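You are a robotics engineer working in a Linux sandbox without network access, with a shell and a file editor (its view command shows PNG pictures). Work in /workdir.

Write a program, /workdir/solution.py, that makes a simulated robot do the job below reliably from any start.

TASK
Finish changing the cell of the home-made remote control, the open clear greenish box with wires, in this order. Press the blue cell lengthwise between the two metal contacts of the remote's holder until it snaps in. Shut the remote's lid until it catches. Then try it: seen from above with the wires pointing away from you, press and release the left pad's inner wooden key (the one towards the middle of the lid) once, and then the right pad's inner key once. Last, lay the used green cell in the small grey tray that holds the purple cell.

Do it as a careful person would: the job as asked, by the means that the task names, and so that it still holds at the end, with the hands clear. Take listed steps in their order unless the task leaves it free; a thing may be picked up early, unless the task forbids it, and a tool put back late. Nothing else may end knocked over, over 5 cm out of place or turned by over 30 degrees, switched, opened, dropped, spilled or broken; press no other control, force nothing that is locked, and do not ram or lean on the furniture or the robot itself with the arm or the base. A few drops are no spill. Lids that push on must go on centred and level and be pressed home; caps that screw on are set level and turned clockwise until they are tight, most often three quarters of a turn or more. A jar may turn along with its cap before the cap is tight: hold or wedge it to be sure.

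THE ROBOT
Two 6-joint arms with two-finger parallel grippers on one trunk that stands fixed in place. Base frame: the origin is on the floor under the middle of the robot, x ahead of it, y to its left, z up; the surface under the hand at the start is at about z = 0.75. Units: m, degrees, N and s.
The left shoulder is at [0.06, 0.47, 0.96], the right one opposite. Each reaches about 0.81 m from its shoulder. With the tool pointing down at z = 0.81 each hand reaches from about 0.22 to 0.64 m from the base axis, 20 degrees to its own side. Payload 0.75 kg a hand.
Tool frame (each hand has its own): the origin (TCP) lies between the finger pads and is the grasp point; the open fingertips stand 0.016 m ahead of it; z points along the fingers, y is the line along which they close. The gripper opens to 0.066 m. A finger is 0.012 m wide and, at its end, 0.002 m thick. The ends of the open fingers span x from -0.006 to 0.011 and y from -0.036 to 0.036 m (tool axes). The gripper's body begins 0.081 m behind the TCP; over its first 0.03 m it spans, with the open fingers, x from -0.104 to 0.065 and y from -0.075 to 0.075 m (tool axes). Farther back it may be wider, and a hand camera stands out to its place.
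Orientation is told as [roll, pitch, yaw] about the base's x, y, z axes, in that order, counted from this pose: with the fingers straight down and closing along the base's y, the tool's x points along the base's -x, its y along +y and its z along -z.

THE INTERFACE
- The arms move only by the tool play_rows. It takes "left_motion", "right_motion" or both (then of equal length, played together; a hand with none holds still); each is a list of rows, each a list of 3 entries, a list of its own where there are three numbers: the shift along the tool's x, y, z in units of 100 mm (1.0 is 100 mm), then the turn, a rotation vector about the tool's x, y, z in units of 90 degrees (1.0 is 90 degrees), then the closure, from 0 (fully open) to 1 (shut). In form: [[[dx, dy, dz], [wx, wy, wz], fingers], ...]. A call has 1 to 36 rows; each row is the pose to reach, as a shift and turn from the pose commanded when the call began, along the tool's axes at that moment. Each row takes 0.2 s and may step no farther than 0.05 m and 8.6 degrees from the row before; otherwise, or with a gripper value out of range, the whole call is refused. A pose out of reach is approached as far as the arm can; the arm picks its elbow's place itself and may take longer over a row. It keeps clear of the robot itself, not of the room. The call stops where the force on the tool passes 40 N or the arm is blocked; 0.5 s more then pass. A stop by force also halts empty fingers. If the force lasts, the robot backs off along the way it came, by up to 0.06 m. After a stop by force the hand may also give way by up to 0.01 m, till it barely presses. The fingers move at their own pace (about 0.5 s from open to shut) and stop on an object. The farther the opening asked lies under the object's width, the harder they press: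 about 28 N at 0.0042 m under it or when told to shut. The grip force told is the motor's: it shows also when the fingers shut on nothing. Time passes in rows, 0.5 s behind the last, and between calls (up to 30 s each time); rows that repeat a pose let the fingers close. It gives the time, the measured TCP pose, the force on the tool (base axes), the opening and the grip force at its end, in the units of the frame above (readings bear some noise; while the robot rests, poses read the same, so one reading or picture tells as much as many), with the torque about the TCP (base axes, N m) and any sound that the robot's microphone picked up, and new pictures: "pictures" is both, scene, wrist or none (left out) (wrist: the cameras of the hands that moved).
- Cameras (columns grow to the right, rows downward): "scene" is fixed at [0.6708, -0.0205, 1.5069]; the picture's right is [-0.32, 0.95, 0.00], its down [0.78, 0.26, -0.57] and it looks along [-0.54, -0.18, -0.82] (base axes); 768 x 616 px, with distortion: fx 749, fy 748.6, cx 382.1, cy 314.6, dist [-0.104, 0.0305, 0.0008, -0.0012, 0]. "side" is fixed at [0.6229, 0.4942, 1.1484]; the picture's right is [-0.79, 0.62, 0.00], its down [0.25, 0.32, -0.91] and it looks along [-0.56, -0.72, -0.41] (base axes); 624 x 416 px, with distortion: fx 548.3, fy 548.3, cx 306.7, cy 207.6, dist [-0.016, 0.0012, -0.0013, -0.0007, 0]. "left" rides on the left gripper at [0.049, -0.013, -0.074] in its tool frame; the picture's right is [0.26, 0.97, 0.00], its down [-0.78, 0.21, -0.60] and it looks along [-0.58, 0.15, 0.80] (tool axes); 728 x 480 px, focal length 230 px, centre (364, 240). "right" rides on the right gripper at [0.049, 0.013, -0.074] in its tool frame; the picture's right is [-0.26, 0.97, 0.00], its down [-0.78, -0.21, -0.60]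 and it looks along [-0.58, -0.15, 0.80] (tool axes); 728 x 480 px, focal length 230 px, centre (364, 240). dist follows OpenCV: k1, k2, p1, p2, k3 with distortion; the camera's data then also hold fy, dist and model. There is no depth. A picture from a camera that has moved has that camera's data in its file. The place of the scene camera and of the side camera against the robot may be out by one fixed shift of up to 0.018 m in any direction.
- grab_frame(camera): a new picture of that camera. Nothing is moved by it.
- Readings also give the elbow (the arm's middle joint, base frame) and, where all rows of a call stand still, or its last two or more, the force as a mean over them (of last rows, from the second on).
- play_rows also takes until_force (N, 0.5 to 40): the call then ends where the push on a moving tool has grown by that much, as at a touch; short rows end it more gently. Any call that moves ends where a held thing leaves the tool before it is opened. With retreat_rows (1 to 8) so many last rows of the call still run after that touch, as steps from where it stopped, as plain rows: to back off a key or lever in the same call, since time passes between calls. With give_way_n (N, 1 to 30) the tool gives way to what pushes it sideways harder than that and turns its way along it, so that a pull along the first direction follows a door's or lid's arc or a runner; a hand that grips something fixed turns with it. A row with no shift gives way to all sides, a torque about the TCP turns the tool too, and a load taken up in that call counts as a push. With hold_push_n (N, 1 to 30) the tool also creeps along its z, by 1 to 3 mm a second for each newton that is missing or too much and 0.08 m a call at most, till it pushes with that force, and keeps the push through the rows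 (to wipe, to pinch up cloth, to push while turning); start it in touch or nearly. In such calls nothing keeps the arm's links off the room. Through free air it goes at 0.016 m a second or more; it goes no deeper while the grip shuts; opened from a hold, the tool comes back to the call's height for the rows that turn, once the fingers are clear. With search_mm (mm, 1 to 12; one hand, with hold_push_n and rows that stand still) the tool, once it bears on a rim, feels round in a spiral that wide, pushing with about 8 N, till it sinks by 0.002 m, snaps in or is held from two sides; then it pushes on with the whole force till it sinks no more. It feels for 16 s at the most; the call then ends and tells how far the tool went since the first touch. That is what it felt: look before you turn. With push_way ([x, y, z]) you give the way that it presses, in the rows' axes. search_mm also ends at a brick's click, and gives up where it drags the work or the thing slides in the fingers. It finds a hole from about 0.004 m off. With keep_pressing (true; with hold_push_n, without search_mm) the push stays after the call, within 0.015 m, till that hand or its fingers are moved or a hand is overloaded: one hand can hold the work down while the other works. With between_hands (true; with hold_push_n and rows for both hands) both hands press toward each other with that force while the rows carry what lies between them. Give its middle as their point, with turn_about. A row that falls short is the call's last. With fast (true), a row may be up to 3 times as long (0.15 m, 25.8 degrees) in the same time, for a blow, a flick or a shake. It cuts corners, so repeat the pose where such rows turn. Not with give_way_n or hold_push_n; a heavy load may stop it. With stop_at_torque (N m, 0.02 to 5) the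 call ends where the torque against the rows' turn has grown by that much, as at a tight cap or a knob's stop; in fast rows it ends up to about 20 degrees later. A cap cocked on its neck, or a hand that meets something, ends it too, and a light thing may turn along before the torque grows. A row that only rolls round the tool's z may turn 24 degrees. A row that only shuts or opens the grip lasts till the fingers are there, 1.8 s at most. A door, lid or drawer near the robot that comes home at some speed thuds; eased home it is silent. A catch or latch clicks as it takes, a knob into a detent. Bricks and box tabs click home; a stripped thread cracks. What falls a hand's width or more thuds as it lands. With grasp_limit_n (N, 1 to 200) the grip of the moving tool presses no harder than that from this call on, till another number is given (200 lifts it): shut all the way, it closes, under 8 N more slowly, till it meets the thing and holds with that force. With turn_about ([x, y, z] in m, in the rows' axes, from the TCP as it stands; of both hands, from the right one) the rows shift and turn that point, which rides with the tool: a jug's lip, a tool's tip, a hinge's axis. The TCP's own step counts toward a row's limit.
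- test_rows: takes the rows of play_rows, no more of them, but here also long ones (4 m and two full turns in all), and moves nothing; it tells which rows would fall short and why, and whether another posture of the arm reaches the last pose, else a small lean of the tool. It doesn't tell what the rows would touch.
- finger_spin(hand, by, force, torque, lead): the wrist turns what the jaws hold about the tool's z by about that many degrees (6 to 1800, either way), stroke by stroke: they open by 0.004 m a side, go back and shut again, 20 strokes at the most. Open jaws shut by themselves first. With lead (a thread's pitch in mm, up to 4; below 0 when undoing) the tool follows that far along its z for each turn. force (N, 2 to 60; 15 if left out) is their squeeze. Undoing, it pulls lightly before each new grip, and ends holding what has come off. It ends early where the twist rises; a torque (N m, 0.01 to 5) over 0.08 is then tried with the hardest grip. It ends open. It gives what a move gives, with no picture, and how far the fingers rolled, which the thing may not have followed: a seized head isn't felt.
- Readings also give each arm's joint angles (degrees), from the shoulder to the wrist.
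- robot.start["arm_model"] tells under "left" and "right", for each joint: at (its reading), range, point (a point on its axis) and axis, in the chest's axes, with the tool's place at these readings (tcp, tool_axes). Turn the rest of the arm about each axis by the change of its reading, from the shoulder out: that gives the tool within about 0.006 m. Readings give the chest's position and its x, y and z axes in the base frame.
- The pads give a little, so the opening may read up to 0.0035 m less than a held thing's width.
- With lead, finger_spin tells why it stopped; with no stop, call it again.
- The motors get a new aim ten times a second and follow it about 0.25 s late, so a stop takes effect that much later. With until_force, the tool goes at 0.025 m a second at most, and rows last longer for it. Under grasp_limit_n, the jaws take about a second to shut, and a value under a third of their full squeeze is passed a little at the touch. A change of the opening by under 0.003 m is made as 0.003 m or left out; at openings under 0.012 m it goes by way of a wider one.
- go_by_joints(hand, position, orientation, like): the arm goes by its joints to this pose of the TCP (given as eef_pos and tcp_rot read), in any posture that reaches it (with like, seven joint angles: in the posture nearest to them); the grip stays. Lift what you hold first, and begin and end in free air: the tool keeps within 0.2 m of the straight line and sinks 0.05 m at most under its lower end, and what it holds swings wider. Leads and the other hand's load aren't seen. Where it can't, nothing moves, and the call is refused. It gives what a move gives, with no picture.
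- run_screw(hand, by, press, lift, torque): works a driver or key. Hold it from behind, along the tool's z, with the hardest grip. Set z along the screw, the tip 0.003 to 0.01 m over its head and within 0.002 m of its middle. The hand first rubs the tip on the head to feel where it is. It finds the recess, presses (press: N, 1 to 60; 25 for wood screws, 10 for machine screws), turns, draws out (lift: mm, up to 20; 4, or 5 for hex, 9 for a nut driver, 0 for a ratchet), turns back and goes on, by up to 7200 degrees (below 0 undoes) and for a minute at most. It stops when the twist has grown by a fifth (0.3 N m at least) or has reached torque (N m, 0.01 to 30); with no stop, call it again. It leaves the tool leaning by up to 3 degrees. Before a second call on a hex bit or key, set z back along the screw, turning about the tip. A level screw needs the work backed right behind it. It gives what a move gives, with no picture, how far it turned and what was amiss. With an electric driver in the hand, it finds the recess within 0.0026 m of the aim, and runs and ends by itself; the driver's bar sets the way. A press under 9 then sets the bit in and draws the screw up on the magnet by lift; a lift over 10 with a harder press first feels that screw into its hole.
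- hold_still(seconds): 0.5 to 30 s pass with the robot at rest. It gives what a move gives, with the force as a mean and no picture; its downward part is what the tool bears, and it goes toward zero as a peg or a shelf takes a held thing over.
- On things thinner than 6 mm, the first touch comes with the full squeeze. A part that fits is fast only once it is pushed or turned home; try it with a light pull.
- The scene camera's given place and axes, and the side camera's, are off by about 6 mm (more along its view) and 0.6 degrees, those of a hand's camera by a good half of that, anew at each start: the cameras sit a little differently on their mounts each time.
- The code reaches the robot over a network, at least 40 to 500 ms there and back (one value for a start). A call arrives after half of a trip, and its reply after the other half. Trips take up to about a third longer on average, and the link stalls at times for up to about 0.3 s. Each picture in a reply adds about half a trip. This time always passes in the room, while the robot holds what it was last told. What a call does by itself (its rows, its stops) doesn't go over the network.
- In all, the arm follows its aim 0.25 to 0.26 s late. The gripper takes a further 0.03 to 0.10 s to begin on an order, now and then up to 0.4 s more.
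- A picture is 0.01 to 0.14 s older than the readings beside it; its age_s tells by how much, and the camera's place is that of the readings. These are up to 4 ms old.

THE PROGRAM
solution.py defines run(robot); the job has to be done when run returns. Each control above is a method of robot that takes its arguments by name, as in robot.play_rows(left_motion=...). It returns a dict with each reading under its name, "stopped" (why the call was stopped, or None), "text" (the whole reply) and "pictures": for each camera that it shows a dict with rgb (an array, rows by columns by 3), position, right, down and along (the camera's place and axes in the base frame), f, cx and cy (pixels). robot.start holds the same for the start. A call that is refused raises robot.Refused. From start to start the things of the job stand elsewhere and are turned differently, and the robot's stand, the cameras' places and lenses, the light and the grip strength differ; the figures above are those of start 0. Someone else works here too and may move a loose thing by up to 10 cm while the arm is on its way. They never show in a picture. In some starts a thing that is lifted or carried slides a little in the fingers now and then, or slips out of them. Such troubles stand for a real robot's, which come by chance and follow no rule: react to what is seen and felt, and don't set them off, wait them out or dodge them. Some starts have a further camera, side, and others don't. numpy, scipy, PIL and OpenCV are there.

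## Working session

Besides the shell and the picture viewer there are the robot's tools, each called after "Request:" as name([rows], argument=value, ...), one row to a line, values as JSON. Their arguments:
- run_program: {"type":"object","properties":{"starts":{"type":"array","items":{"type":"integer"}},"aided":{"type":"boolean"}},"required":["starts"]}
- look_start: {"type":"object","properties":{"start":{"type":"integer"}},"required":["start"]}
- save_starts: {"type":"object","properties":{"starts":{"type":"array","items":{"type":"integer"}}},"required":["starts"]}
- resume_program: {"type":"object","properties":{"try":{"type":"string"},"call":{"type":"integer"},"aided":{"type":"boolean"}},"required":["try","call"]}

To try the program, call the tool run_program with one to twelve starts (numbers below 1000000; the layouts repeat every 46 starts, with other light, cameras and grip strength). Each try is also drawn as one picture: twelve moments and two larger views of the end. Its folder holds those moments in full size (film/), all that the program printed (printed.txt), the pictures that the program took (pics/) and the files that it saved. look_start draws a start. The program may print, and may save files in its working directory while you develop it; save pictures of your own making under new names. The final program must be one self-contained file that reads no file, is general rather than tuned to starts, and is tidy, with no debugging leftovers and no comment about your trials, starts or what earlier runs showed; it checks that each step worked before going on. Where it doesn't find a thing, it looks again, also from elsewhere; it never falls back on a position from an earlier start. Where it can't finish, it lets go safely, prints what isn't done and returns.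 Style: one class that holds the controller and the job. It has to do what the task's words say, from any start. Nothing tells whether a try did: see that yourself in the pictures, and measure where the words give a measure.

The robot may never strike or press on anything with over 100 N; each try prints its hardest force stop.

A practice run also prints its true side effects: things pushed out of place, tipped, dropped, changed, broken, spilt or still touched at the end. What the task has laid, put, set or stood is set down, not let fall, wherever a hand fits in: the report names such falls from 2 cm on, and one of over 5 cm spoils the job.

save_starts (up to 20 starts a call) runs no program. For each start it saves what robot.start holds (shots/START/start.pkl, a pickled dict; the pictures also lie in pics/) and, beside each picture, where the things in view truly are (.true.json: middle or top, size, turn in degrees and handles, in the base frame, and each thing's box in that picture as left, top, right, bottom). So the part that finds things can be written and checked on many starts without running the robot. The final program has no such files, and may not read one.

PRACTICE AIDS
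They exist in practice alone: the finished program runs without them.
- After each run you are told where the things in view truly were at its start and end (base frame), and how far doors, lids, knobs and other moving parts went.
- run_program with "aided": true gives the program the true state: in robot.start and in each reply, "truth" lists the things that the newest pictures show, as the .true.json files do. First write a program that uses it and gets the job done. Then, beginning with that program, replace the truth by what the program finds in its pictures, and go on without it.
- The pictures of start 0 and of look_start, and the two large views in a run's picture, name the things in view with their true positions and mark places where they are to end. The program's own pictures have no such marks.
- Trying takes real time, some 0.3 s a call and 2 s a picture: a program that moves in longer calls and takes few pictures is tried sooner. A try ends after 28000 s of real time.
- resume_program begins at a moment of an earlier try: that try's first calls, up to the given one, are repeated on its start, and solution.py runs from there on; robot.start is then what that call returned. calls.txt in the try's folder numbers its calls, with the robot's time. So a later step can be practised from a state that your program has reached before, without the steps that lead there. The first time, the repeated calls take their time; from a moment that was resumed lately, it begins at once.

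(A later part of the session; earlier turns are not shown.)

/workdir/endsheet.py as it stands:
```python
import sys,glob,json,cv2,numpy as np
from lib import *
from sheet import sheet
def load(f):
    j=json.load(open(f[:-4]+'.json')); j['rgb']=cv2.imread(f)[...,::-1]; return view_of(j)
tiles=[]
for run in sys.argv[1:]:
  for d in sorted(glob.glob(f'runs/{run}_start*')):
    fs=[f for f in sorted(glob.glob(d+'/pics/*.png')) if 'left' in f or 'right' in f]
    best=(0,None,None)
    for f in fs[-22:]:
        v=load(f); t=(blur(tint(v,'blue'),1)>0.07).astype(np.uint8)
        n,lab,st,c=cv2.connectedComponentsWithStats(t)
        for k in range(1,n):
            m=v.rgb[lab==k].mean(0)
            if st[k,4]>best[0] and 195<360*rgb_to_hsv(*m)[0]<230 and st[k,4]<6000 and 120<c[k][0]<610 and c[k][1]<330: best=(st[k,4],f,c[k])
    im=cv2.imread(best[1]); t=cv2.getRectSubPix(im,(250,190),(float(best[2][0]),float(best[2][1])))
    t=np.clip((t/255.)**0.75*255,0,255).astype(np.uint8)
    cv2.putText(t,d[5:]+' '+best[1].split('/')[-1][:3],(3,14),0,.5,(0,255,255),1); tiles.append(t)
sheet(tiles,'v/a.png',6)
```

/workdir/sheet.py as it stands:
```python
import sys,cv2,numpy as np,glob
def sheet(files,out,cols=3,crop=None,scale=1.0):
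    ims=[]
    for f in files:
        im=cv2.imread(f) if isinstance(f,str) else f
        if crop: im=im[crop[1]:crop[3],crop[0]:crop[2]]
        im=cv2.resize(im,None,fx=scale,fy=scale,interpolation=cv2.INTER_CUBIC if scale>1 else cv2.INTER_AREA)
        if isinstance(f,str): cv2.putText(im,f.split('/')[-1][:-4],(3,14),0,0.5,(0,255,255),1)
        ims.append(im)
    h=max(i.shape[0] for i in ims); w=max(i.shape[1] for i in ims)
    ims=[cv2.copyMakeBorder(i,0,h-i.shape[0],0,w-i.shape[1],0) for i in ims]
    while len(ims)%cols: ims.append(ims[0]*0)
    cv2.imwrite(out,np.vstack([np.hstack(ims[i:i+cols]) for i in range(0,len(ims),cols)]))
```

Request:
run_program(starts=[728,729,730,731,732,733,734,735,736,737])

```text
start 728: the program ran to its end; ended at 283 s after 192 calls; force stops 0; side effects: none; picture: runs/096_start728/film.png
truly, at the start (base frame, m): remote control middle [0.477, -0.172, 0.76], turned -85.0 degrees; remote control lid middle [0.416, -0.176, 0.792], turned to 120.2 degrees (shut 0.0, open 125.0); left pad inner key middle [0.407, -0.159, 0.795], slid to -0.0 (shut 0.0, open 0.002); right pad inner key middle [0.409, -0.199, 0.797], slid to -0.0 (shut 0.0, open 0.002); lithium cell middle [0.382, 0.019, 0.757], turned 24.0 degrees; cell tray top [0.44, 0.1, 0.753], turned -90.0 degrees; cell tray middle [0.44, 0.1, 0.757], turned -90.0 degrees; lithium cell middle [0.464, 0.1, 0.761], turned -89.0 degrees; right pad forward key middle [0.403, -0.213, 0.809], slid to -0.0 (shut 0.0, open 0.002); right pad outer key middle [0.412, -0.224, 0.796], slid to -0.0 (shut 0.0, open 0.002); left pad forward key middle [0.399, -0.146, 0.808], slid to -0.0 (shut 0.0, open 0.002); right pad reverse key middle [0.417, -0.211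, 0.785], slid to -0.0 (shut 0.0, open 0.002); left pad outer key middle [0.404, -0.131, 0.797], slid to -0.0 (shut 0.0, open 0.002); left pad reverse key middle [0.412, -0.145, 0.785], slid to -0.0 (shut 0.0, open 0.002); lithium cell middle [0.4, -0.17, 0.757], turned -90.0 degrees; craft stick middle [0.54, 0.185, 0.751], turned -87.0 degrees
truly, at the end (base frame, m): remote control middle [0.515, -0.181, 0.76], turned -81.0 degrees; remote control lid middle [0.513, -0.181, 0.77], turned to -0.0 degrees (shut 0.0, open 125.0); left pad inner key middle [0.517, -0.162, 0.775], slid to -0.0 (shut 0.0, open 0.002); right pad inner key middle [0.525, -0.202, 0.775], slid to -0.0 (shut 0.0, open 0.002); lithium cell middle [0.441, 0.098, 0.761], turned -89.0 degrees; cell tray top [0.44, 0.1, 0.753], turned -90.0 degrees; spare motor middle [0.485, -0.41, 0.758], turned -30.0 degrees; craft stick offcut middle [0.475, 0.5, 0.751], turned -18.0 degrees; spare motor middle [0.49, -0.51, 0.758], turned -110.0 degrees; craft stick offcut middle [0.475, 0.302, 0.751], turned 10.0 degrees; solder coil middle [0.54, -0.44, 0.754], turned -90.0 degrees; cardboard plate middle [0.55, 0.39, 0.751], turned -86.0 degrees; near gear motor flag middle [0.51, -0.268, 0.755], turned to 0.0 degrees (shut 0.0, open 360.0); near gear motor middle [0.531, -0.258, 0.755], turned 116.0 degrees; right pad reverse key middle [0.513, -0.216, 0.775], slid to -0.0 (shut 0.0, open 0.002); near small motor flag middle [0.52, -0.239, 0.758], turned to 47675.2 degrees (shut 0.0, open 360.0)
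truly, parts that move: remote control lid turns from 0 (shut) to 125 (open) degrees: 120.2 at the start, -0 to 122.3 on the way, -0 at the end; left pad inner key slides from 0 (shut) to 2 (open) mm: -0 at the start, -0 to 1.5 on the way, -0 at the end; right pad inner key slides from 0 (shut) to 2 (open) mm: -0 at the start, -0 to 1.5 on the way, -0 at the end; right pad forward key slides from 0 (shut) to 2 (open) mm: -0 at the start, -0 to -0 on the way, -0 at the end; right pad outer key slides from 0 (shut) to 2 (open) mm: -0 at the start, -0 to -0 on the way, -0 at the end; left pad forward key slides from 0 (shut) to 2 (open) mm: -0 at the start, -0 to -0 on the way, -0 at the end; right pad reverse key slides from 0 (shut) to 2 (open) mm: -0 at the start, -0 to -0 on the way, -0 at the end; left pad outer key slides from 0 (shut) to 2 (open) mm: -0 at the start, -0 to -0 on the way, -0 at the end
The job is done.

start 729: the program ran to its end; ended at 217 s after 155 calls; force stops 0; side effects: none; picture: runs/096_start729/film.png
truly, at the start (base frame, m): remote control middle [0.473, -0.072, 0.76], turned 134.0 degrees; remote control lid middle [0.518, -0.03, 0.792], turned to 120.2 degrees (shut 0.0, open 125.0); left pad inner key middle [0.535, -0.038, 0.795], slid to -0.0 (shut 0.0, open 0.002); right pad inner key middle [0.508, -0.008, 0.797], slid to -0.0 (shut 0.0, open 0.002); lithium cell middle [0.35, -0.014, 0.757], turned -96.0 degrees; cell tray top [0.44, 0.05, 0.753], turned -90.0 degrees; lithium cell middle [0.4, -0.22, 0.757], turned -90.0 degrees; right pad outer key middle [0.491, 0.01, 0.796], slid to -0.0 (shut 0.0, open 0.002); right pad forward key middle [0.504, 0.006, 0.809], slid to -0.0 (shut 0.0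, open 0.002); cell tray middle [0.44, 0.05, 0.757], turned -90.0 degrees; near gear motor flag middle [0.387, -0.019, 0.755], turned to 0.0 degrees (shut 0.0, open 360.0); lithium cell middle [0.464, 0.05, 0.761], turned -89.0 degrees; near gear motor middle [0.377, -0.039, 0.755], turned -26.0 degrees; right pad reverse key middle [0.495, -0.004, 0.785], slid to -0.0 (shut 0.0, open 0.002); near small motor flag middle [0.397, -0.047, 0.758], turned to -0.0 degrees (shut 0.0, open 360.0); near small motor middle [0.394, -0.05, 0.758], turned -44.0 degrees
truly, at the end (base frame, m): remote control middle [0.462, -0.085, 0.76], turned 133.0 degrees; remote control lid middle [0.464, -0.085, 0.77], turned to -0.0 degrees (shut 0.0, open 125.0); left pad inner key middle [0.471, -0.102, 0.775], slid to -0.0 (shut 0.0, open 0.002); right pad inner key middle [0.442, -0.074, 0.775], slid to -0.0 (shut 0.0, open 0.002); lithium cell middle [0.441, 0.051, 0.761], turned -89.0 degrees; cell tray top [0.44, 0.05, 0.753], turned -90.0 degrees; spare motor middle [0.485, -0.46, 0.758], turned -30.0 degrees; craft stick offcut middle [0.475, 0.45, 0.751], turned -18.0 degrees; wire snippet middle [0.51, -0.43, 0.751], turned -70.0 degrees; spare motor middle [0.49, -0.56, 0.758], turned -110.0 degrees; craft stick offcut middle [0.475, 0.252, 0.751], turned 10.0 degrees; solder coil middle [0.54, -0.49, 0.754], turned -90.0 degrees; cardboard plate middle [0.55, 0.34, 0.751], turned -86.0 degrees; cardboard plate middle [0.55, 0.52, 0.751], turned -97.0 degrees; green and black wire middle [0.334, -0.136, 0.757]; blue and red wire middle [0.333, -0.135, 0.757]
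truly, parts that move: remote control lid turns from 0 (shut) to 125 (open) degrees: 120.2 at the start, -0 to 121.3 on the way, -0 at the end; left pad inner key slides from 0 (shut) to 2 (open) mm: -0 at the start, -0 to 1.5 on the way, -0 at the end; right pad inner key slides from 0 (shut) to 2 (open) mm: -0 at the start, -0 to 1.5 on the way, -0 at the end; right pad outer key slides from 0 (shut) to 2 (open) mm: -0 at the start, -0 to -0 on the way, -0 at the end; right pad forward key slides from 0 (shut) to 2 (open) mm: -0 at the start, -0 to -0 on the way, -0 at the end; near gear motor flag turns from 0 (shut) to 360 (open) degrees: 0 at the start, 0 to 0 on the way, 0 at the end; right pad reverse key slides from 0 (shut) to 2 (open) mm: -0 at the start, -0 to -0 on the way, -0 at the end; near small motor flag turns from 0 (shut) to 360 (open) degrees: -0 at the start, -0 to 45466.6 on the way, 45466.6 at the end
The job is done.

start 730: the program ran to its end; ended at 342 s after 199 calls; force stops 0; side effects: none; picture: runs/096_start730/film.png
truly, at the start (base frame, m): remote control middle [0.508, 0.126, 0.76], turned -102.0 degrees; remote control lid middle [0.448, 0.139, 0.792], turned to 120.2 degrees (shut 0.0, open 125.0); left pad inner key middle [0.444, 0.158, 0.795], slid to -0.0 (shut 0.0, open 0.002); right pad inner key middle [0.435, 0.119, 0.797], slid to -0.0 (shut 0.0, open 0.002); lithium cell middle [0.299, 0.059, 0.757], turned -120.0 degrees; cell tray top [0.39, 0.15, 0.753], turned -90.0 degrees; left pad forward key middle [0.44, 0.173, 0.808], slid to -0.0 (shut 0.0, open 0.002); left pad outer key middle [0.449, 0.185, 0.797], slid to -0.0 (shut 0.0, open 0.002); right pad forward key middle [0.426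, 0.108, 0.809], slid to -0.0 (shut 0.0, open 0.002); lithium cell middle [0.35, -0.12, 0.757], turned -90.0 degrees; left pad reverse key middle [0.453, 0.17, 0.785], slid to -0.0 (shut 0.0, open 0.002); right pad outer key middle [0.43, 0.094, 0.796], slid to -0.0 (shut 0.0, open 0.002); lithium cell middle [0.414, 0.15, 0.761], turned -89.0 degrees; right pad reverse key middle [0.439, 0.106, 0.785], slid to -0.0 (shut 0.0, open 0.002); cell tray middle [0.39, 0.15, 0.757], turned -90.0 degrees; craft stick middle [0.49, 0.235, 0.751], turned -87.0 degrees
truly, at the end (base frame, m): remote control middle [0.513, 0.13, 0.76], turned -102.0 degrees; remote control lid middle [0.511, 0.132, 0.77], turned to -0.0 degrees (shut 0.0, open 125.0); left pad inner key middle [0.522, 0.147, 0.775], slid to -0.0 (shut 0.0, open 0.002); right pad inner key middle [0.514, 0.107, 0.775], slid to -0.0 (shut 0.0, open 0.002); lithium cell middle [0.389, 0.148, 0.761], turned 90.0 degrees; cell tray top [0.391, 0.15, 0.753], turned -90.0 degrees; craft stick offcut middle [0.425, 0.352, 0.751], turned 10.0 degrees; spare motor middle [0.435, -0.36, 0.758], turned -30.0 degrees; spare motor middle [0.44, -0.46, 0.758], turned -110.0 degrees; craft stick offcut middle [0.425, 0.55, 0.751], turned -18.0 degrees; solder coil middle [0.49, -0.39, 0.754], turned -90.0 degrees; cardboard plate middle [0.5, 0.44, 0.751], turned -86.0 degrees; craft stick middle [0.49, 0.316, 0.751], turned -82.0 degrees; craft stick middle [0.504, 0.289, 0.751], turned -87.0 degrees; craft stick middle [0.497, 0.262, 0.751], turned -80.0 degrees; pliers middle [0.454, -0.632, 0.756], turned -78.0 degrees
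truly, parts that move: remote control lid turns from 0 (shut) to 125 (open) degrees: 120.2 at the start, -0 to 121.5 on the way, -0 at the end; left pad inner key slides from 0 (shut) to 2 (open) mm: -0 at the start, -0 to 1.5 on the way, -0 at the end; right pad inner key slides from 0 (shut) to 2 (open) mm: -0 at the start, -0 to 1.5 on the way, -0 at the end; left pad forward key slides from 0 (shut) to 2 (open) mm: -0 at the start, -0 to -0 on the way, -0 at the end; left pad outer key slides from 0 (shut) to 2 (open) mm: -0 at the start, -0 to -0 on the way, -0 at the end; right pad forward key slides from 0 (shut) to 2 (open) mm: -0 at the start, -0 to -0 on the way, -0 at the end; left pad reverse key slides from 0 (shut) to 2 (open) mm: -0 at the start, -0 to -0 on the way, -0 at the end; right pad outer key slides from 0 (shut) to 2 (open) mm: -0 at the start, -0 to -0 on the way, -0 at the end
The job is done.

start 731: the program ran to its end; ended at 260 s after 193 calls; force stops 0; side effects: none; picture: runs/096_start731/film.png
truly, at the start (base frame, m): remote control middle [0.4, -0.012, 0.76], turned 175.0 degrees; remote control lid middle [0.406, 0.049, 0.792], turned to 120.3 degrees (shut 0.0, open 125.0); left pad inner key middle [0.424, 0.055, 0.795], slid to -0.0 (shut 0.0, open 0.002); right pad inner key middle [0.384, 0.06, 0.797], slid to -0.0 (shut 0.0, open 0.002); lithium cell middle [0.325, 0.072, 0.757], turned -82.0 degrees; cell tray top [0.39, 0.15, 0.753], turned -90.0 degrees; right pad forward key middle [0.372, 0.068, 0.809], slid to -0.0 (shut 0.0, open 0.002); right pad outer key middle [0.359, 0.061, 0.796], slid to -0.0 (shut 0.0, open 0.002); left pad forward key middle [0.438, 0.061, 0.808], slid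 to -0.0 (shut 0.0, open 0.002); right pad reverse key middle [0.372, 0.054, 0.785], slid to -0.0 (shut 0.0, open 0.002); left pad outer key middle [0.452, 0.053, 0.797], slid to -0.0 (shut 0.0, open 0.002); cell tray middle [0.39, 0.15, 0.757], turned -90.0 degrees; lithium cell middle [0.414, 0.15, 0.761], turned -89.0 degrees; left pad reverse key middle [0.437, 0.048, 0.785], slid to -0.0 (shut 0.0, open 0.002); lithium cell middle [0.35, -0.12, 0.757], turned -90.0 degrees; blue and red wire middle [0.36, -0.12, 0.753]
truly, at the end (base frame, m): remote control middle [0.398, -0.011, 0.76], turned 177.0 degrees; remote control lid middle [0.399, -0.01, 0.77], turned to -0.0 degrees (shut 0.0, open 125.0); left pad inner key middle [0.416, -0.017, 0.775], slid to -0.0 (shut 0.0, open 0.002); right pad inner key middle [0.375, -0.017, 0.775], slid to -0.0 (shut 0.0, open 0.002); lithium cell middle [0.387, 0.147, 0.761], turned 91.0 degrees; cell tray top [0.39, 0.15, 0.753], turned -90.0 degrees; spare motor middle [0.44, -0.46, 0.758], turned -110.0 degrees; spare motor middle [0.435, -0.36, 0.758], turned -30.0 degrees; craft stick offcut middle [0.425, 0.352, 0.751], turned 10.0 degrees; craft stick offcut middle [0.425, 0.55, 0.751], turned -18.0 degrees; solder coil middle [0.49, -0.39, 0.754], turned -90.0 degrees; cardboard plate middle [0.5, 0.44, 0.751], turned -86.0 degrees; craft stick middle [0.49, 0.316, 0.751], turned -82.0 degrees; craft stick middle [0.504, 0.289, 0.751], turned -87.0 degrees; pliers middle [0.454, -0.632, 0.756], turned -78.0 degrees; craft stick middle [0.497, 0.262, 0.751], turned -80.0 degrees
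truly, parts that move: remote control lid turns from 0 (shut) to 125 (open) degrees: 120.3 at the start, -0 to 121.8 on the way, -0 at the end; left pad inner key slides from 0 (shut) to 2 (open) mm: -0 at the start, -0 to 1.5 on the way, -0 at the end; right pad inner key slides from 0 (shut) to 2 (open) mm: -0 at the start, -0 to 1.5 on the way, -0 at the end; right pad forward key slides from 0 (shut) to 2 (open) mm: -0 at the start, -0 to -0 on the way, -0 at the end; right pad outer key slides from 0 (shut) to 2 (open) mm: -0 at the start, -0 to -0 on the way, -0 at the end; left pad forward key slides from 0 (shut) to 2 (open) mm: -0 at the start, -0 to -0 on the way, -0 at the end; right pad reverse key slides from 0 (shut) to 2 (open) mm: -0 at the start, -0 to -0 on the way, -0 at the end; left pad outer key slides from 0 (shut) to 2 (open) mm: -0 at the start, -0 to -0 on the way, -0 at the end
The job is done.

start 732: the program ran to its end; ended at 222 s after 162 calls; force stops 0; side effects: none; picture: runs/096_start732/film.png
truly, at the start (base frame, m): remote control middle [0.387, -0.102, 0.761], turned 15.0 degrees; remote control lid middle [0.402, -0.163, 0.791], turned to 121.0 degrees (shut 0.0, open 125.0); left pad inner key middle [0.388, -0.175, 0.794], slid to -0.0 (shut 0.0, open 0.002); right pad inner key middle [0.427, -0.165, 0.795], slid to -0.0 (shut 0.0, open 0.002); lithium cell middle [0.243, 0.081, 0.757], turned -110.0 degrees; cell tray top [0.34, 0.1, 0.753], turned -90.0 degrees; left pad forward key middle [0.377, -0.186, 0.806], slid to -0.0 (shut 0.0, open 0.002); left pad outer key middle [0.361, -0.183, 0.795], slid to -0.0 (shut 0.0, open 0.002); right pad forward key middle [0.441, -0.169, 0.807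], slid to -0.0 (shut 0.0, open 0.002); lithium cell middle [0.364, 0.1, 0.761], turned -89.0 degrees; left pad reverse key middle [0.372, -0.172, 0.783], slid to -0.0 (shut 0.0, open 0.002); far small motor middle [0.374, -0.01, 0.758], turned -166.0 degrees; far small motor flag middle [0.375, -0.015, 0.758], turned to 0.0 degrees (shut 0.0, open 360.0); cell tray middle [0.34, 0.1, 0.757], turned -90.0 degrees; far gear motor middle [0.39, 0.004, 0.755], turned -175.0 degrees; far gear motor flag middle [0.393, -0.019, 0.755], turned to -0.0 degrees (shut 0.0, open 360.0)
truly, at the end (base frame, m): remote control middle [0.379, -0.091, 0.76], turned 11.0 degrees; remote control lid middle [0.378, -0.093, 0.77], turned to -0.0 degrees (shut 0.0, open 125.0); left pad inner key middle [0.36, -0.09, 0.775], slid to -0.0 (shut 0.0, open 0.002); right pad inner key middle [0.399, -0.08, 0.775], slid to -0.0 (shut 0.0, open 0.002); lithium cell middle [0.34, 0.097, 0.761], turned 90.0 degrees; cell tray top [0.34, 0.1, 0.753], turned -90.0 degrees; spare motor middle [0.385, -0.41, 0.758], turned -30.0 degrees; wire snippet middle [0.365, -0.469, 0.751], turned -20.0 degrees; craft stick offcut middle [0.375, 0.5, 0.751], turned -18.0 degrees; spare motor middle [0.39, -0.51, 0.758], turned -110.0 degrees; wire snippet middle [0.41, -0.38, 0.751], turned -70.0 degrees; craft stick offcut middle [0.375, 0.302, 0.751], turned 10.0 degrees; solder coil middle [0.44, -0.44, 0.754], turned -90.0 degrees; cardboard plate middle [0.45, 0.39, 0.751], turned -86.0 degrees; craft stick middle [0.44, 0.266, 0.751], turned -82.0 degrees; cardboard plate middle [0.45, 0.57, 0.751], turned -97.0 degrees
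truly, parts that move: remote control lid turns from 0 (shut) to 125 (open) degrees: 121 at the start, -0 to 124.6 on the way, -0 at the end; left pad inner key slides from 0 (shut) to 2 (open) mm: -0 at the start, -0 to 1.5 on the way, -0 at the end; right pad inner key slides from 0 (shut) to 2 (open) mm: -0 at the start, -0 to 1.5 on the way, -0 at the end; left pad forward key slides from 0 (shut) to 2 (open) mm: -0 at the start, -0 to -0 on the way, -0 at the end; left pad outer key slides from 0 (shut) to 2 (open) mm: -0 at the start, -0 to -0 on the way, -0 at the end; right pad forward key slides from 0 (shut) to 2 (open) mm: -0 at the start, -0 to -0 on the way, -0 at the end; left pad reverse key slides from 0 (shut) to 2 (open) mm: -0 at the start, -0 to -0 on the way, -0 at the end; far small motor flag turns from 0 (shut) to 360 (open) degrees: 0 at the start, 0 to 29883.4 on the way, 29883.4 at the end
The job is done.

start 733: the program ran to its end; ended at 269 s after 166 calls; force stops 0; side effects: none; picture: runs/096_start733/film.png
truly, at the start (base frame, m): remote control middle [0.356, -0.015, 0.764], turned 59.0 degrees; remote control lid middle [0.413, -0.049, 0.787], turned to 125.0 degrees (shut 0.0, open 125.0); left pad inner key middle [0.411, -0.069, 0.788], slid to -0.0 (shut 0.0, open 0.002); right pad inner key middle [0.432, -0.034, 0.79], slid to -0.0 (shut 0.0, open 0.002); lithium cell middle [0.247, 0.123, 0.757], turned 33.0 degrees; cell tray top [0.34, 0.15, 0.753], turned -90.0 degrees; lithium cell middle [0.3, -0.12, 0.757], turned -90.0 degrees; left pad outer key middle [0.398, -0.093, 0.79], slid to -0.0 (shut 0.0, open 0.002); left pad forward key middle [0.412, -0.085, 0.799], slid to -0.0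 (shut 0.0, open 0.002); left pad reverse key middle [0.397, -0.076, 0.779], slid to -0.0 (shut 0.0, open 0.002); far small motor middle [0.254, 0.024, 0.758], turned -89.0 degrees; far small motor flag middle [0.259, 0.024, 0.758], turned to 0.0 degrees (shut 0.0, open 360.0); far gear motor flag middle [0.267, 0.04, 0.755], turned to -0.0 degrees (shut 0.0, open 360.0); far gear motor middle [0.245, 0.042, 0.755], turned -97.0 degrees; right pad forward key middle [0.447, -0.028, 0.8], slid to -0.0 (shut 0.0, open 0.002); right pad reverse key middle [0.43, -0.019, 0.779], slid to -0.0 (shut 0.0, open 0.002)
truly, at the end (base frame, m): remote control middle [0.345, -0.017, 0.762], turned 53.0 degrees; remote control lid middle [0.346, -0.019, 0.773], turned to -0.0 degrees (shut 0.0, open 125.0); left pad inner key middle [0.33, -0.029, 0.777], slid to -0.0 (shut 0.0, open 0.002); right pad inner key middle [0.353, 0.004, 0.779], slid to -0.0 (shut 0.0, open 0.002); lithium cell middle [0.339, 0.153, 0.761], turned 91.0 degrees; cell tray top [0.34, 0.15, 0.753], turned -90.0 degrees; spare motor middle [0.39, -0.46, 0.758], turned -110.0 degrees; craft stick offcut middle [0.375, 0.352, 0.751], turned 10.0 degrees; spare motor middle [0.385, -0.36, 0.758], turned -30.0 degrees; craft stick offcut middle [0.375, 0.55, 0.751], turned -18.0 degrees; solder coil middle [0.44, -0.39, 0.754], turned -90.0 degrees; cardboard plate middle [0.45, 0.44, 0.751], turned -86.0 degrees; craft stick middle [0.44, 0.316, 0.751], turned -82.0 degrees; craft stick middle [0.454, 0.289, 0.751], turned -87.0 degrees; craft stick middle [0.447, 0.262, 0.751], turned -80.0 degrees; pliers middle [0.404, -0.632, 0.756], turned -78.0 degrees
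truly, parts that move: remote control lid turns from 0 (shut) to 125 (open) degrees: 125 at the start, -0 to 125 on the way, -0 at the end; left pad inner key slides from 0 (shut) to 2 (open) mm: -0 at the start, -0 to 1.5 on the way, -0 at the end; right pad inner key slides from 0 (shut) to 2 (open) mm: -0 at the start, -0 to 1.5 on the way, -0 at the end; left pad outer key slides from 0 (shut) to 2 (open) mm: -0 at the start, -0 to -0 on the way, -0 at the end; left pad forward key slides from 0 (shut) to 2 (open) mm: -0 at the start, -0 to -0 on the way, -0 at the end; left pad reverse key slides from 0 (shut) to 2 (open) mm: -0 at the start, -0 to -0 on the way, -0 at the end; far small motor flag turns from 0 (shut) to 360 (open) degrees: 0 at the start, 0 to 66577.8 on the way, 66577.8 at the end; far gear motor flag turns from 0 (shut) to 360 (open) degrees: -0 at the start, -0 to -0 on the way, -0 at the end
The job is done.

start 734: the program ran to its end; ended at 268 s after 159 calls; force stops 0; side effects: none; picture: runs/096_start734/film.png
truly, at the start (base frame, m): remote control middle [0.387, -0.03, 0.76], turned 138.0 degrees; remote control lid middle [0.428, 0.015, 0.792], turned to 120.2 degrees (shut 0.0, open 125.0); left pad inner key middle [0.447, 0.009, 0.795], slid to -0.0 (shut 0.0, open 0.002); right pad inner key middle [0.417, 0.037, 0.797], slid to -0.0 (shut 0.0, open 0.002); lithium cell middle [0.244, 0.051, 0.757], turned -106.0 degrees; cell tray top [0.34, 0.1, 0.753], turned -90.0 degrees; right pad forward key middle [0.412, 0.05, 0.809], slid to -0.0 (shut 0.0, open 0.002); right pad outer key middle [0.398, 0.053, 0.796], slid to -0.0 (shut 0.0, open 0.002); right pad reverse key middle [0.404, 0.039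, 0.785], slid to -0.0 (shut 0.0, open 0.002); lithium cell middle [0.364, 0.1, 0.761], turned -89.0 degrees; cell tray middle [0.34, 0.1, 0.757], turned -90.0 degrees; lithium cell middle [0.3, -0.17, 0.757], turned -90.0 degrees; left pad forward key middle [0.461, 0.006, 0.808], slid to -0.0 (shut 0.0, open 0.002); far small motor middle [0.317, -0.091, 0.758], turned -43.0 degrees; far small motor flag middle [0.32, -0.087, 0.758], turned to -0.0 degrees (shut 0.0, open 360.0); far gear motor middle [0.296, -0.084, 0.755], turned -51.0 degrees
truly, at the end (base frame, m): remote control middle [0.387, -0.041, 0.76], turned 136.0 degrees; remote control lid middle [0.388, -0.041, 0.77], turned to -0.0 degrees (shut 0.0, open 125.0); left pad inner key middle [0.396, -0.058, 0.775], slid to -0.0 (shut 0.0, open 0.002); right pad inner key middle [0.366, -0.031, 0.775], slid to -0.0 (shut 0.0, open 0.002); lithium cell middle [0.34, 0.103, 0.761], turned -90.0 degrees; cell tray top [0.34, 0.1, 0.753], turned -90.0 degrees; spare motor middle [0.385, -0.41, 0.758], turned -30.0 degrees; spare motor shaft middle [0.394, -0.394, 0.758], turned to -0.0 degrees (shut 0.0, open 360.0); craft stick offcut middle [0.375, 0.5, 0.751], turned -18.0 degrees; spare motor middle [0.39, -0.51, 0.758], turned -110.0 degrees; wire snippet middle [0.41, -0.379, 0.751], turned -70.0 degrees; craft stick offcut middle [0.375, 0.302, 0.751], turned 10.0 degrees; solder coil middle [0.44, -0.44, 0.754], turned -90.0 degrees; cardboard plate middle [0.45, 0.39, 0.751], turned -86.0 degrees; craft stick middle [0.44, 0.266, 0.751], turned -82.0 degrees; brass tip cleaner middle [0.525, -0.415, 0.761], turned -90.0 degrees
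truly, parts that move: remote control lid turns from 0 (shut) to 125 (open) degrees: 120.2 at the start, -0 to 122 on the way, -0 at the end; left pad inner key slides from 0 (shut) to 2 (open) mm: -0 at the start, -0 to 1.5 on the way, -0 at the end; right pad inner key slides from 0 (shut) to 2 (open) mm: -0 at the start, -0 to 1.5 on the way, -0 at the end; right pad forward key slides from 0 (shut) to 2 (open) mm: -0 at the start, -0 to -0 on the way, -0 at the end; right pad outer key slides from 0 (shut) to 2 (open) mm: -0 at the start, -0 to -0 on the way, -0 at the end; right pad reverse key slides from 0 (shut) to 2 (open) mm: -0 at the start, -0 to -0 on the way, -0 at the end; left pad forward key slides from 0 (shut) to 2 (open) mm: -0 at the start, -0 to -0 on the way, -0 at the end; far small motor flag turns from 0 (shut) to 360 (open) degrees: -0 at the start, -0 to 27692.3 on the way, 27692.3 at the end
The job is done.

start 735: the program ran to its end; ended at 256 s after 189 calls; force stops 0; side effects: none; picture: runs/096_start735/film.png
truly, at the start (base frame, m): remote control middle [0.52, 0.083, 0.76], turned -174.0 degrees; remote control lid middle [0.515, 0.144, 0.792], turned to 120.2 degrees (shut 0.0, open 125.0); left pad inner key middle [0.531, 0.153, 0.795], slid to -0.0 (shut 0.0, open 0.002); right pad inner key middle [0.491, 0.15, 0.797], slid to -0.0 (shut 0.0, open 0.002); lithium cell middle [0.329, 0.077, 0.757], turned 149.0 degrees; cell tray top [0.39, 0.15, 0.753], turned -90.0 degrees; lithium cell middle [0.35, -0.12, 0.757], turned -90.0 degrees; near gear motor middle [0.435, 0.027, 0.755], turned 27.0 degrees; near gear motor flag middle [0.426, 0.047, 0.755], turned to 0.0 degrees (shut 0.0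, open 360.0); near small motor middle [0.455, 0.033, 0.758], turned 9.0 degrees; near small motor flag middle [0.454, 0.038, 0.758], turned to -0.0 degrees (shut 0.0, open 360.0); blue and red wire middle [0.485, -0.065, 0.753]; green and black wire middle [0.486, -0.066, 0.753]; blue and red wire middle [0.499, -0.032, 0.753]; green and black wire middle [0.499, -0.03, 0.754]; far gear motor middle [0.5, -0.021, 0.755], turned -3.0 degrees
truly, at the end (base frame, m): remote control middle [0.501, 0.088, 0.76], turned -174.0 degrees; remote control lid middle [0.502, 0.09, 0.77], turned to -0.0 degrees (shut 0.0, open 125.0); left pad inner key middle [0.52, 0.085, 0.775], slid to -0.0 (shut 0.0, open 0.002); right pad inner key middle [0.48, 0.079, 0.775], slid to -0.0 (shut 0.0, open 0.002); lithium cell middle [0.387, 0.15, 0.761], turned 90.0 degrees; cell tray top [0.39, 0.15, 0.753], turned -90.0 degrees; craft stick offcut middle [0.425, 0.352, 0.751], turned 10.0 degrees; spare motor middle [0.44, -0.46, 0.758], turned -110.0 degrees; spare motor middle [0.435, -0.36, 0.758], turned -30.0 degrees; craft stick offcut middle [0.425, 0.55, 0.751], turned -18.0 degrees; wire snippet middle [0.46, -0.33, 0.751], turned -70.0 degrees; solder coil middle [0.49, -0.39, 0.754], turned -90.0 degrees; cardboard plate middle [0.5, 0.44, 0.751], turned -86.0 degrees; craft stick middle [0.49, 0.316, 0.751], turned -82.0 degrees; craft stick middle [0.504, 0.289, 0.751], turned -87.0 degrees; craft stick middle [0.497, 0.262, 0.751], turned -80.0 degrees
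truly, parts that move: remote control lid turns from 0 (shut) to 125 (open) degrees: 120.2 at the start, -0 to 123.3 on the way, -0 at the end; left pad inner key slides from 0 (shut) to 2 (open) mm: -0 at the start, -0 to 1.5 on the way, -0 at the end; right pad inner key slides from 0 (shut) to 2 (open) mm: -0 at the start, -0 to 1.5 on the way, -0 at the end; near gear motor flag turns from 0 (shut) to 360 (open) degrees: 0 at the start, 0 to 0 on the way, 0 at the end; near small motor flag turns from 0 (shut) to 360 (open) degrees: -0 at the start, -0 to 46384.9 on the way, 46384.9 at the end; test button slides from 0 (shut) to 2 (open) mm: -0 at the start, -0 to -0 on the way, -0 at the end; right pad forward key slides from 0 (shut) to 2 (open) mm: -0 at the start, -0 to -0 on the way, -0 at the end; right pad outer key slides from 0 (shut) to 2 (open) mm: -0 at the start, -0 to -0 on the way, -0 at the end
The job is done.

start 736: the program ran to its end; ended at 262 s after 166 calls; force stops 0; side effects: none; picture: runs/096_start736/film.png
truly, at the start (base frame, m): remote control middle [0.376, -0.056, 0.76], turned -71.0 degrees; remote control lid middle [0.318, -0.076, 0.792], turned to 120.2 degrees (shut 0.0, open 125.0); left pad inner key middle [0.305, -0.062, 0.795], slid to -0.0 (shut 0.0, open 0.002); right pad inner key middle [0.318, -0.1, 0.797], slid to -0.0 (shut 0.0, open 0.002); lithium cell middle [0.243, -0.008, 0.757], turned -6.0 degrees; cell tray top [0.34, 0.1, 0.753], turned -90.0 degrees; right pad forward key middle [0.316, -0.115, 0.809], slid to -0.0 (shut 0.0, open 0.002); right pad outer key middle [0.326, -0.124, 0.796], slid to -0.0 (shut 0.0, open 0.002); lithium cell middle [0.364, 0.1, 0.761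], turned -89.0 degrees; cell tray middle [0.34, 0.1, 0.757], turned -90.0 degrees; left pad outer key middle [0.295, -0.036, 0.797], slid to -0.0 (shut 0.0, open 0.002); right pad reverse key middle [0.328, -0.109, 0.785], slid to -0.0 (shut 0.0, open 0.002); left pad forward key middle [0.294, -0.052, 0.808], slid to -0.0 (shut 0.0, open 0.002); left pad reverse key middle [0.306, -0.047, 0.785], slid to -0.0 (shut 0.0, open 0.002); lithium cell middle [0.3, -0.17, 0.757], turned -90.0 degrees; near gear motor flag middle [0.433, -0.14, 0.755], turned to 0.0 degrees (shut 0.0, open 360.0)
truly, at the end (base frame, m): remote control middle [0.384, -0.065, 0.76], turned -69.0 degrees; remote control lid middle [0.382, -0.065, 0.77], turned to -0.0 degrees (shut 0.0, open 125.0); left pad inner key middle [0.382, -0.046, 0.775], slid to -0.0 (shut 0.0, open 0.002); right pad inner key middle [0.398, -0.084, 0.775], slid to -0.0 (shut 0.0, open 0.002); lithium cell middle [0.339, 0.099, 0.761], turned -90.0 degrees; cell tray top [0.34, 0.1, 0.753], turned -90.0 degrees; spare motor middle [0.385, -0.41, 0.758], turned -30.0 degrees; craft stick offcut middle [0.375, 0.5, 0.751], turned -18.0 degrees; spare motor middle [0.39, -0.51, 0.758], turned -110.0 degrees; solder coil middle [0.44, -0.44, 0.754], turned -90.0 degrees; craft stick offcut middle [0.375, 0.302, 0.751], turned 10.0 degrees; cardboard plate middle [0.45, 0.39, 0.751], turned -86.0 degrees; cardboard plate middle [0.45, 0.57, 0.751], turned -97.0 degrees; craft stick middle [0.44, 0.266, 0.751], turned -82.0 degrees; brass tip cleaner middle [0.525, -0.415, 0.761], turned -90.0 degrees; craft stick middle [0.454, 0.239, 0.751], turned -87.0 degrees
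truly, parts that move: remote control lid turns from 0 (shut) to 125 (open) degrees: 120.2 at the start, -0 to 122.2 on the way, -0 at the end; left pad inner key slides from 0 (shut) to 2 (open) mm: -0 at the start, -0 to 1.5 on the way, -0 at the end; right pad inner key slides from 0 (shut) to 2 (open) mm: -0 at the start, -0 to 1.5 on the way, -0 at the end; right pad forward key slides from 0 (shut) to 2 (open) mm: -0 at the start, -0 to -0 on the way, -0 at the end; right pad outer key slides from 0 (shut) to 2 (open) mm: -0 at the start, -0 to -0 on the way, -0 at the end; left pad outer key slides from 0 (shut) to 2 (open) mm: -0 at the start, -0 to -0 on the way, -0 at the end; right pad reverse key slides from 0 (shut) to 2 (open) mm: -0 at the start, -0 to -0 on the way, -0 at the end; left pad forward key slides from 0 (shut) to 2 (open) mm: -0 at the start, -0 to -0 on the way, -0 at the end
The job is done.

start 737: the program ran to its end; ended at 328 s after 231 calls; force stops 0; side effects: none; picture: runs/096_start737/film.png
truly, at the start (base frame, m): remote control middle [0.603, 0.1, 0.76], turned -55.0 degrees; remote control lid middle [0.552, 0.066, 0.792], turned to 120.2 degrees (shut 0.0, open 125.0); left pad inner key middle [0.536, 0.076, 0.795], slid to -0.0 (shut 0.0, open 0.002); right pad inner key middle [0.559, 0.043, 0.797], slid to -0.0 (shut 0.0, open 0.002); lithium cell middle [0.371, 0.071, 0.757], turned 175.0 degrees; cell tray top [0.44, 0.15, 0.753], turned -90.0 degrees; lithium cell middle [0.4, -0.12, 0.757], turned -90.0 degrees; cell tray middle [0.44, 0.15, 0.757], turned -90.0 degrees; lithium cell middle [0.464, 0.15, 0.761], turned -89.0 degrees; left pad forward key middle [0.522, 0.083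, 0.808], slid to -0.0 (shut 0.0, open 0.002); left pad outer key middle [0.52, 0.099, 0.797], slid to -0.0 (shut 0.0, open 0.002); left pad reverse key middle [0.533, 0.091, 0.785], slid to -0.0 (shut 0.0, open 0.002); right pad forward key middle [0.56, 0.028, 0.809], slid to -0.0 (shut 0.0, open 0.002); craft stick middle [0.54, 0.235, 0.751], turned -87.0 degrees; right pad outer key middle [0.573, 0.022, 0.796], slid to -0.0 (shut 0.0, open 0.002); right pad reverse key middle [0.571, 0.037, 0.785], slid to -0.0 (shut 0.0, open 0.002)
truly, at the end (base frame, m): remote control middle [0.582, 0.124, 0.76], turned -64.0 degrees; remote control lid middle [0.581, 0.124, 0.77], turned to -0.0 degrees (shut 0.0, open 125.0); left pad inner key middle [0.579, 0.143, 0.775], slid to -0.0 (shut 0.0, open 0.002); right pad inner key middle [0.598, 0.107, 0.775], slid to -0.0 (shut 0.0, open 0.002); lithium cell middle [0.441, 0.148, 0.761], turned 90.0 degrees; cell tray top [0.44, 0.15, 0.753], turned -90.0 degrees; craft stick offcut middle [0.475, 0.352, 0.751], turned 10.0 degrees; spare motor middle [0.485, -0.36, 0.758], turned -30.0 degrees; spare motor middle [0.49, -0.46, 0.758], turned -110.0 degrees; craft stick offcut middle [0.475, 0.55, 0.751], turned -18.0 degrees; solder coil middle [0.54, -0.39, 0.754], turned -90.0 degrees; cardboard plate middle [0.55, 0.44, 0.751], turned -86.0 degrees; craft stick middle [0.54, 0.316, 0.751], turned -82.0 degrees; craft stick middle [0.554, 0.289, 0.751], turned -87.0 degrees; pliers middle [0.505, -0.632, 0.756], turned -78.0 degrees; craft stick middle [0.547, 0.262, 0.751], turned -80.0 degrees
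truly, parts that move: remote control lid turns from 0 (shut) to 125 (open) degrees: 120.2 at the start, -0 to 123.6 on the way, -0 at the end; left pad inner key slides from 0 (shut) to 2 (open) mm: -0 at the start, -0 to 1.5 on the way, -0 at the end; right pad inner key slides from 0 (shut) to 2 (open) mm: -0 at the start, -0 to 1.5 on the way, -0 at the end; left pad forward key slides from 0 (shut) to 2 (open) mm: -0 at the start, -0 to -0 on the way, -0 at the end; left pad outer key slides from 0 (shut) to 2 (open) mm: -0 at the start, -0 to -0 on the way, -0 at the end; left pad reverse key slides from 0 (shut) to 2 (open) mm: -0 at the start, -0 to -0 on the way, -0 at the end; right pad forward key slides from 0 (shut) to 2 (open) mm: -0 at the start, -0 to -0 on the way, -0 at the end; right pad outer key slides from 0 (shut) to 2 (open) mm: -0 at the start, -0 to -0 on the way, -0 at the end
The job is done.
```

```bash
cd /workdir && python endsheet.py 096 && cp v/a.png v/end096.png
```

```text
(no output)
```

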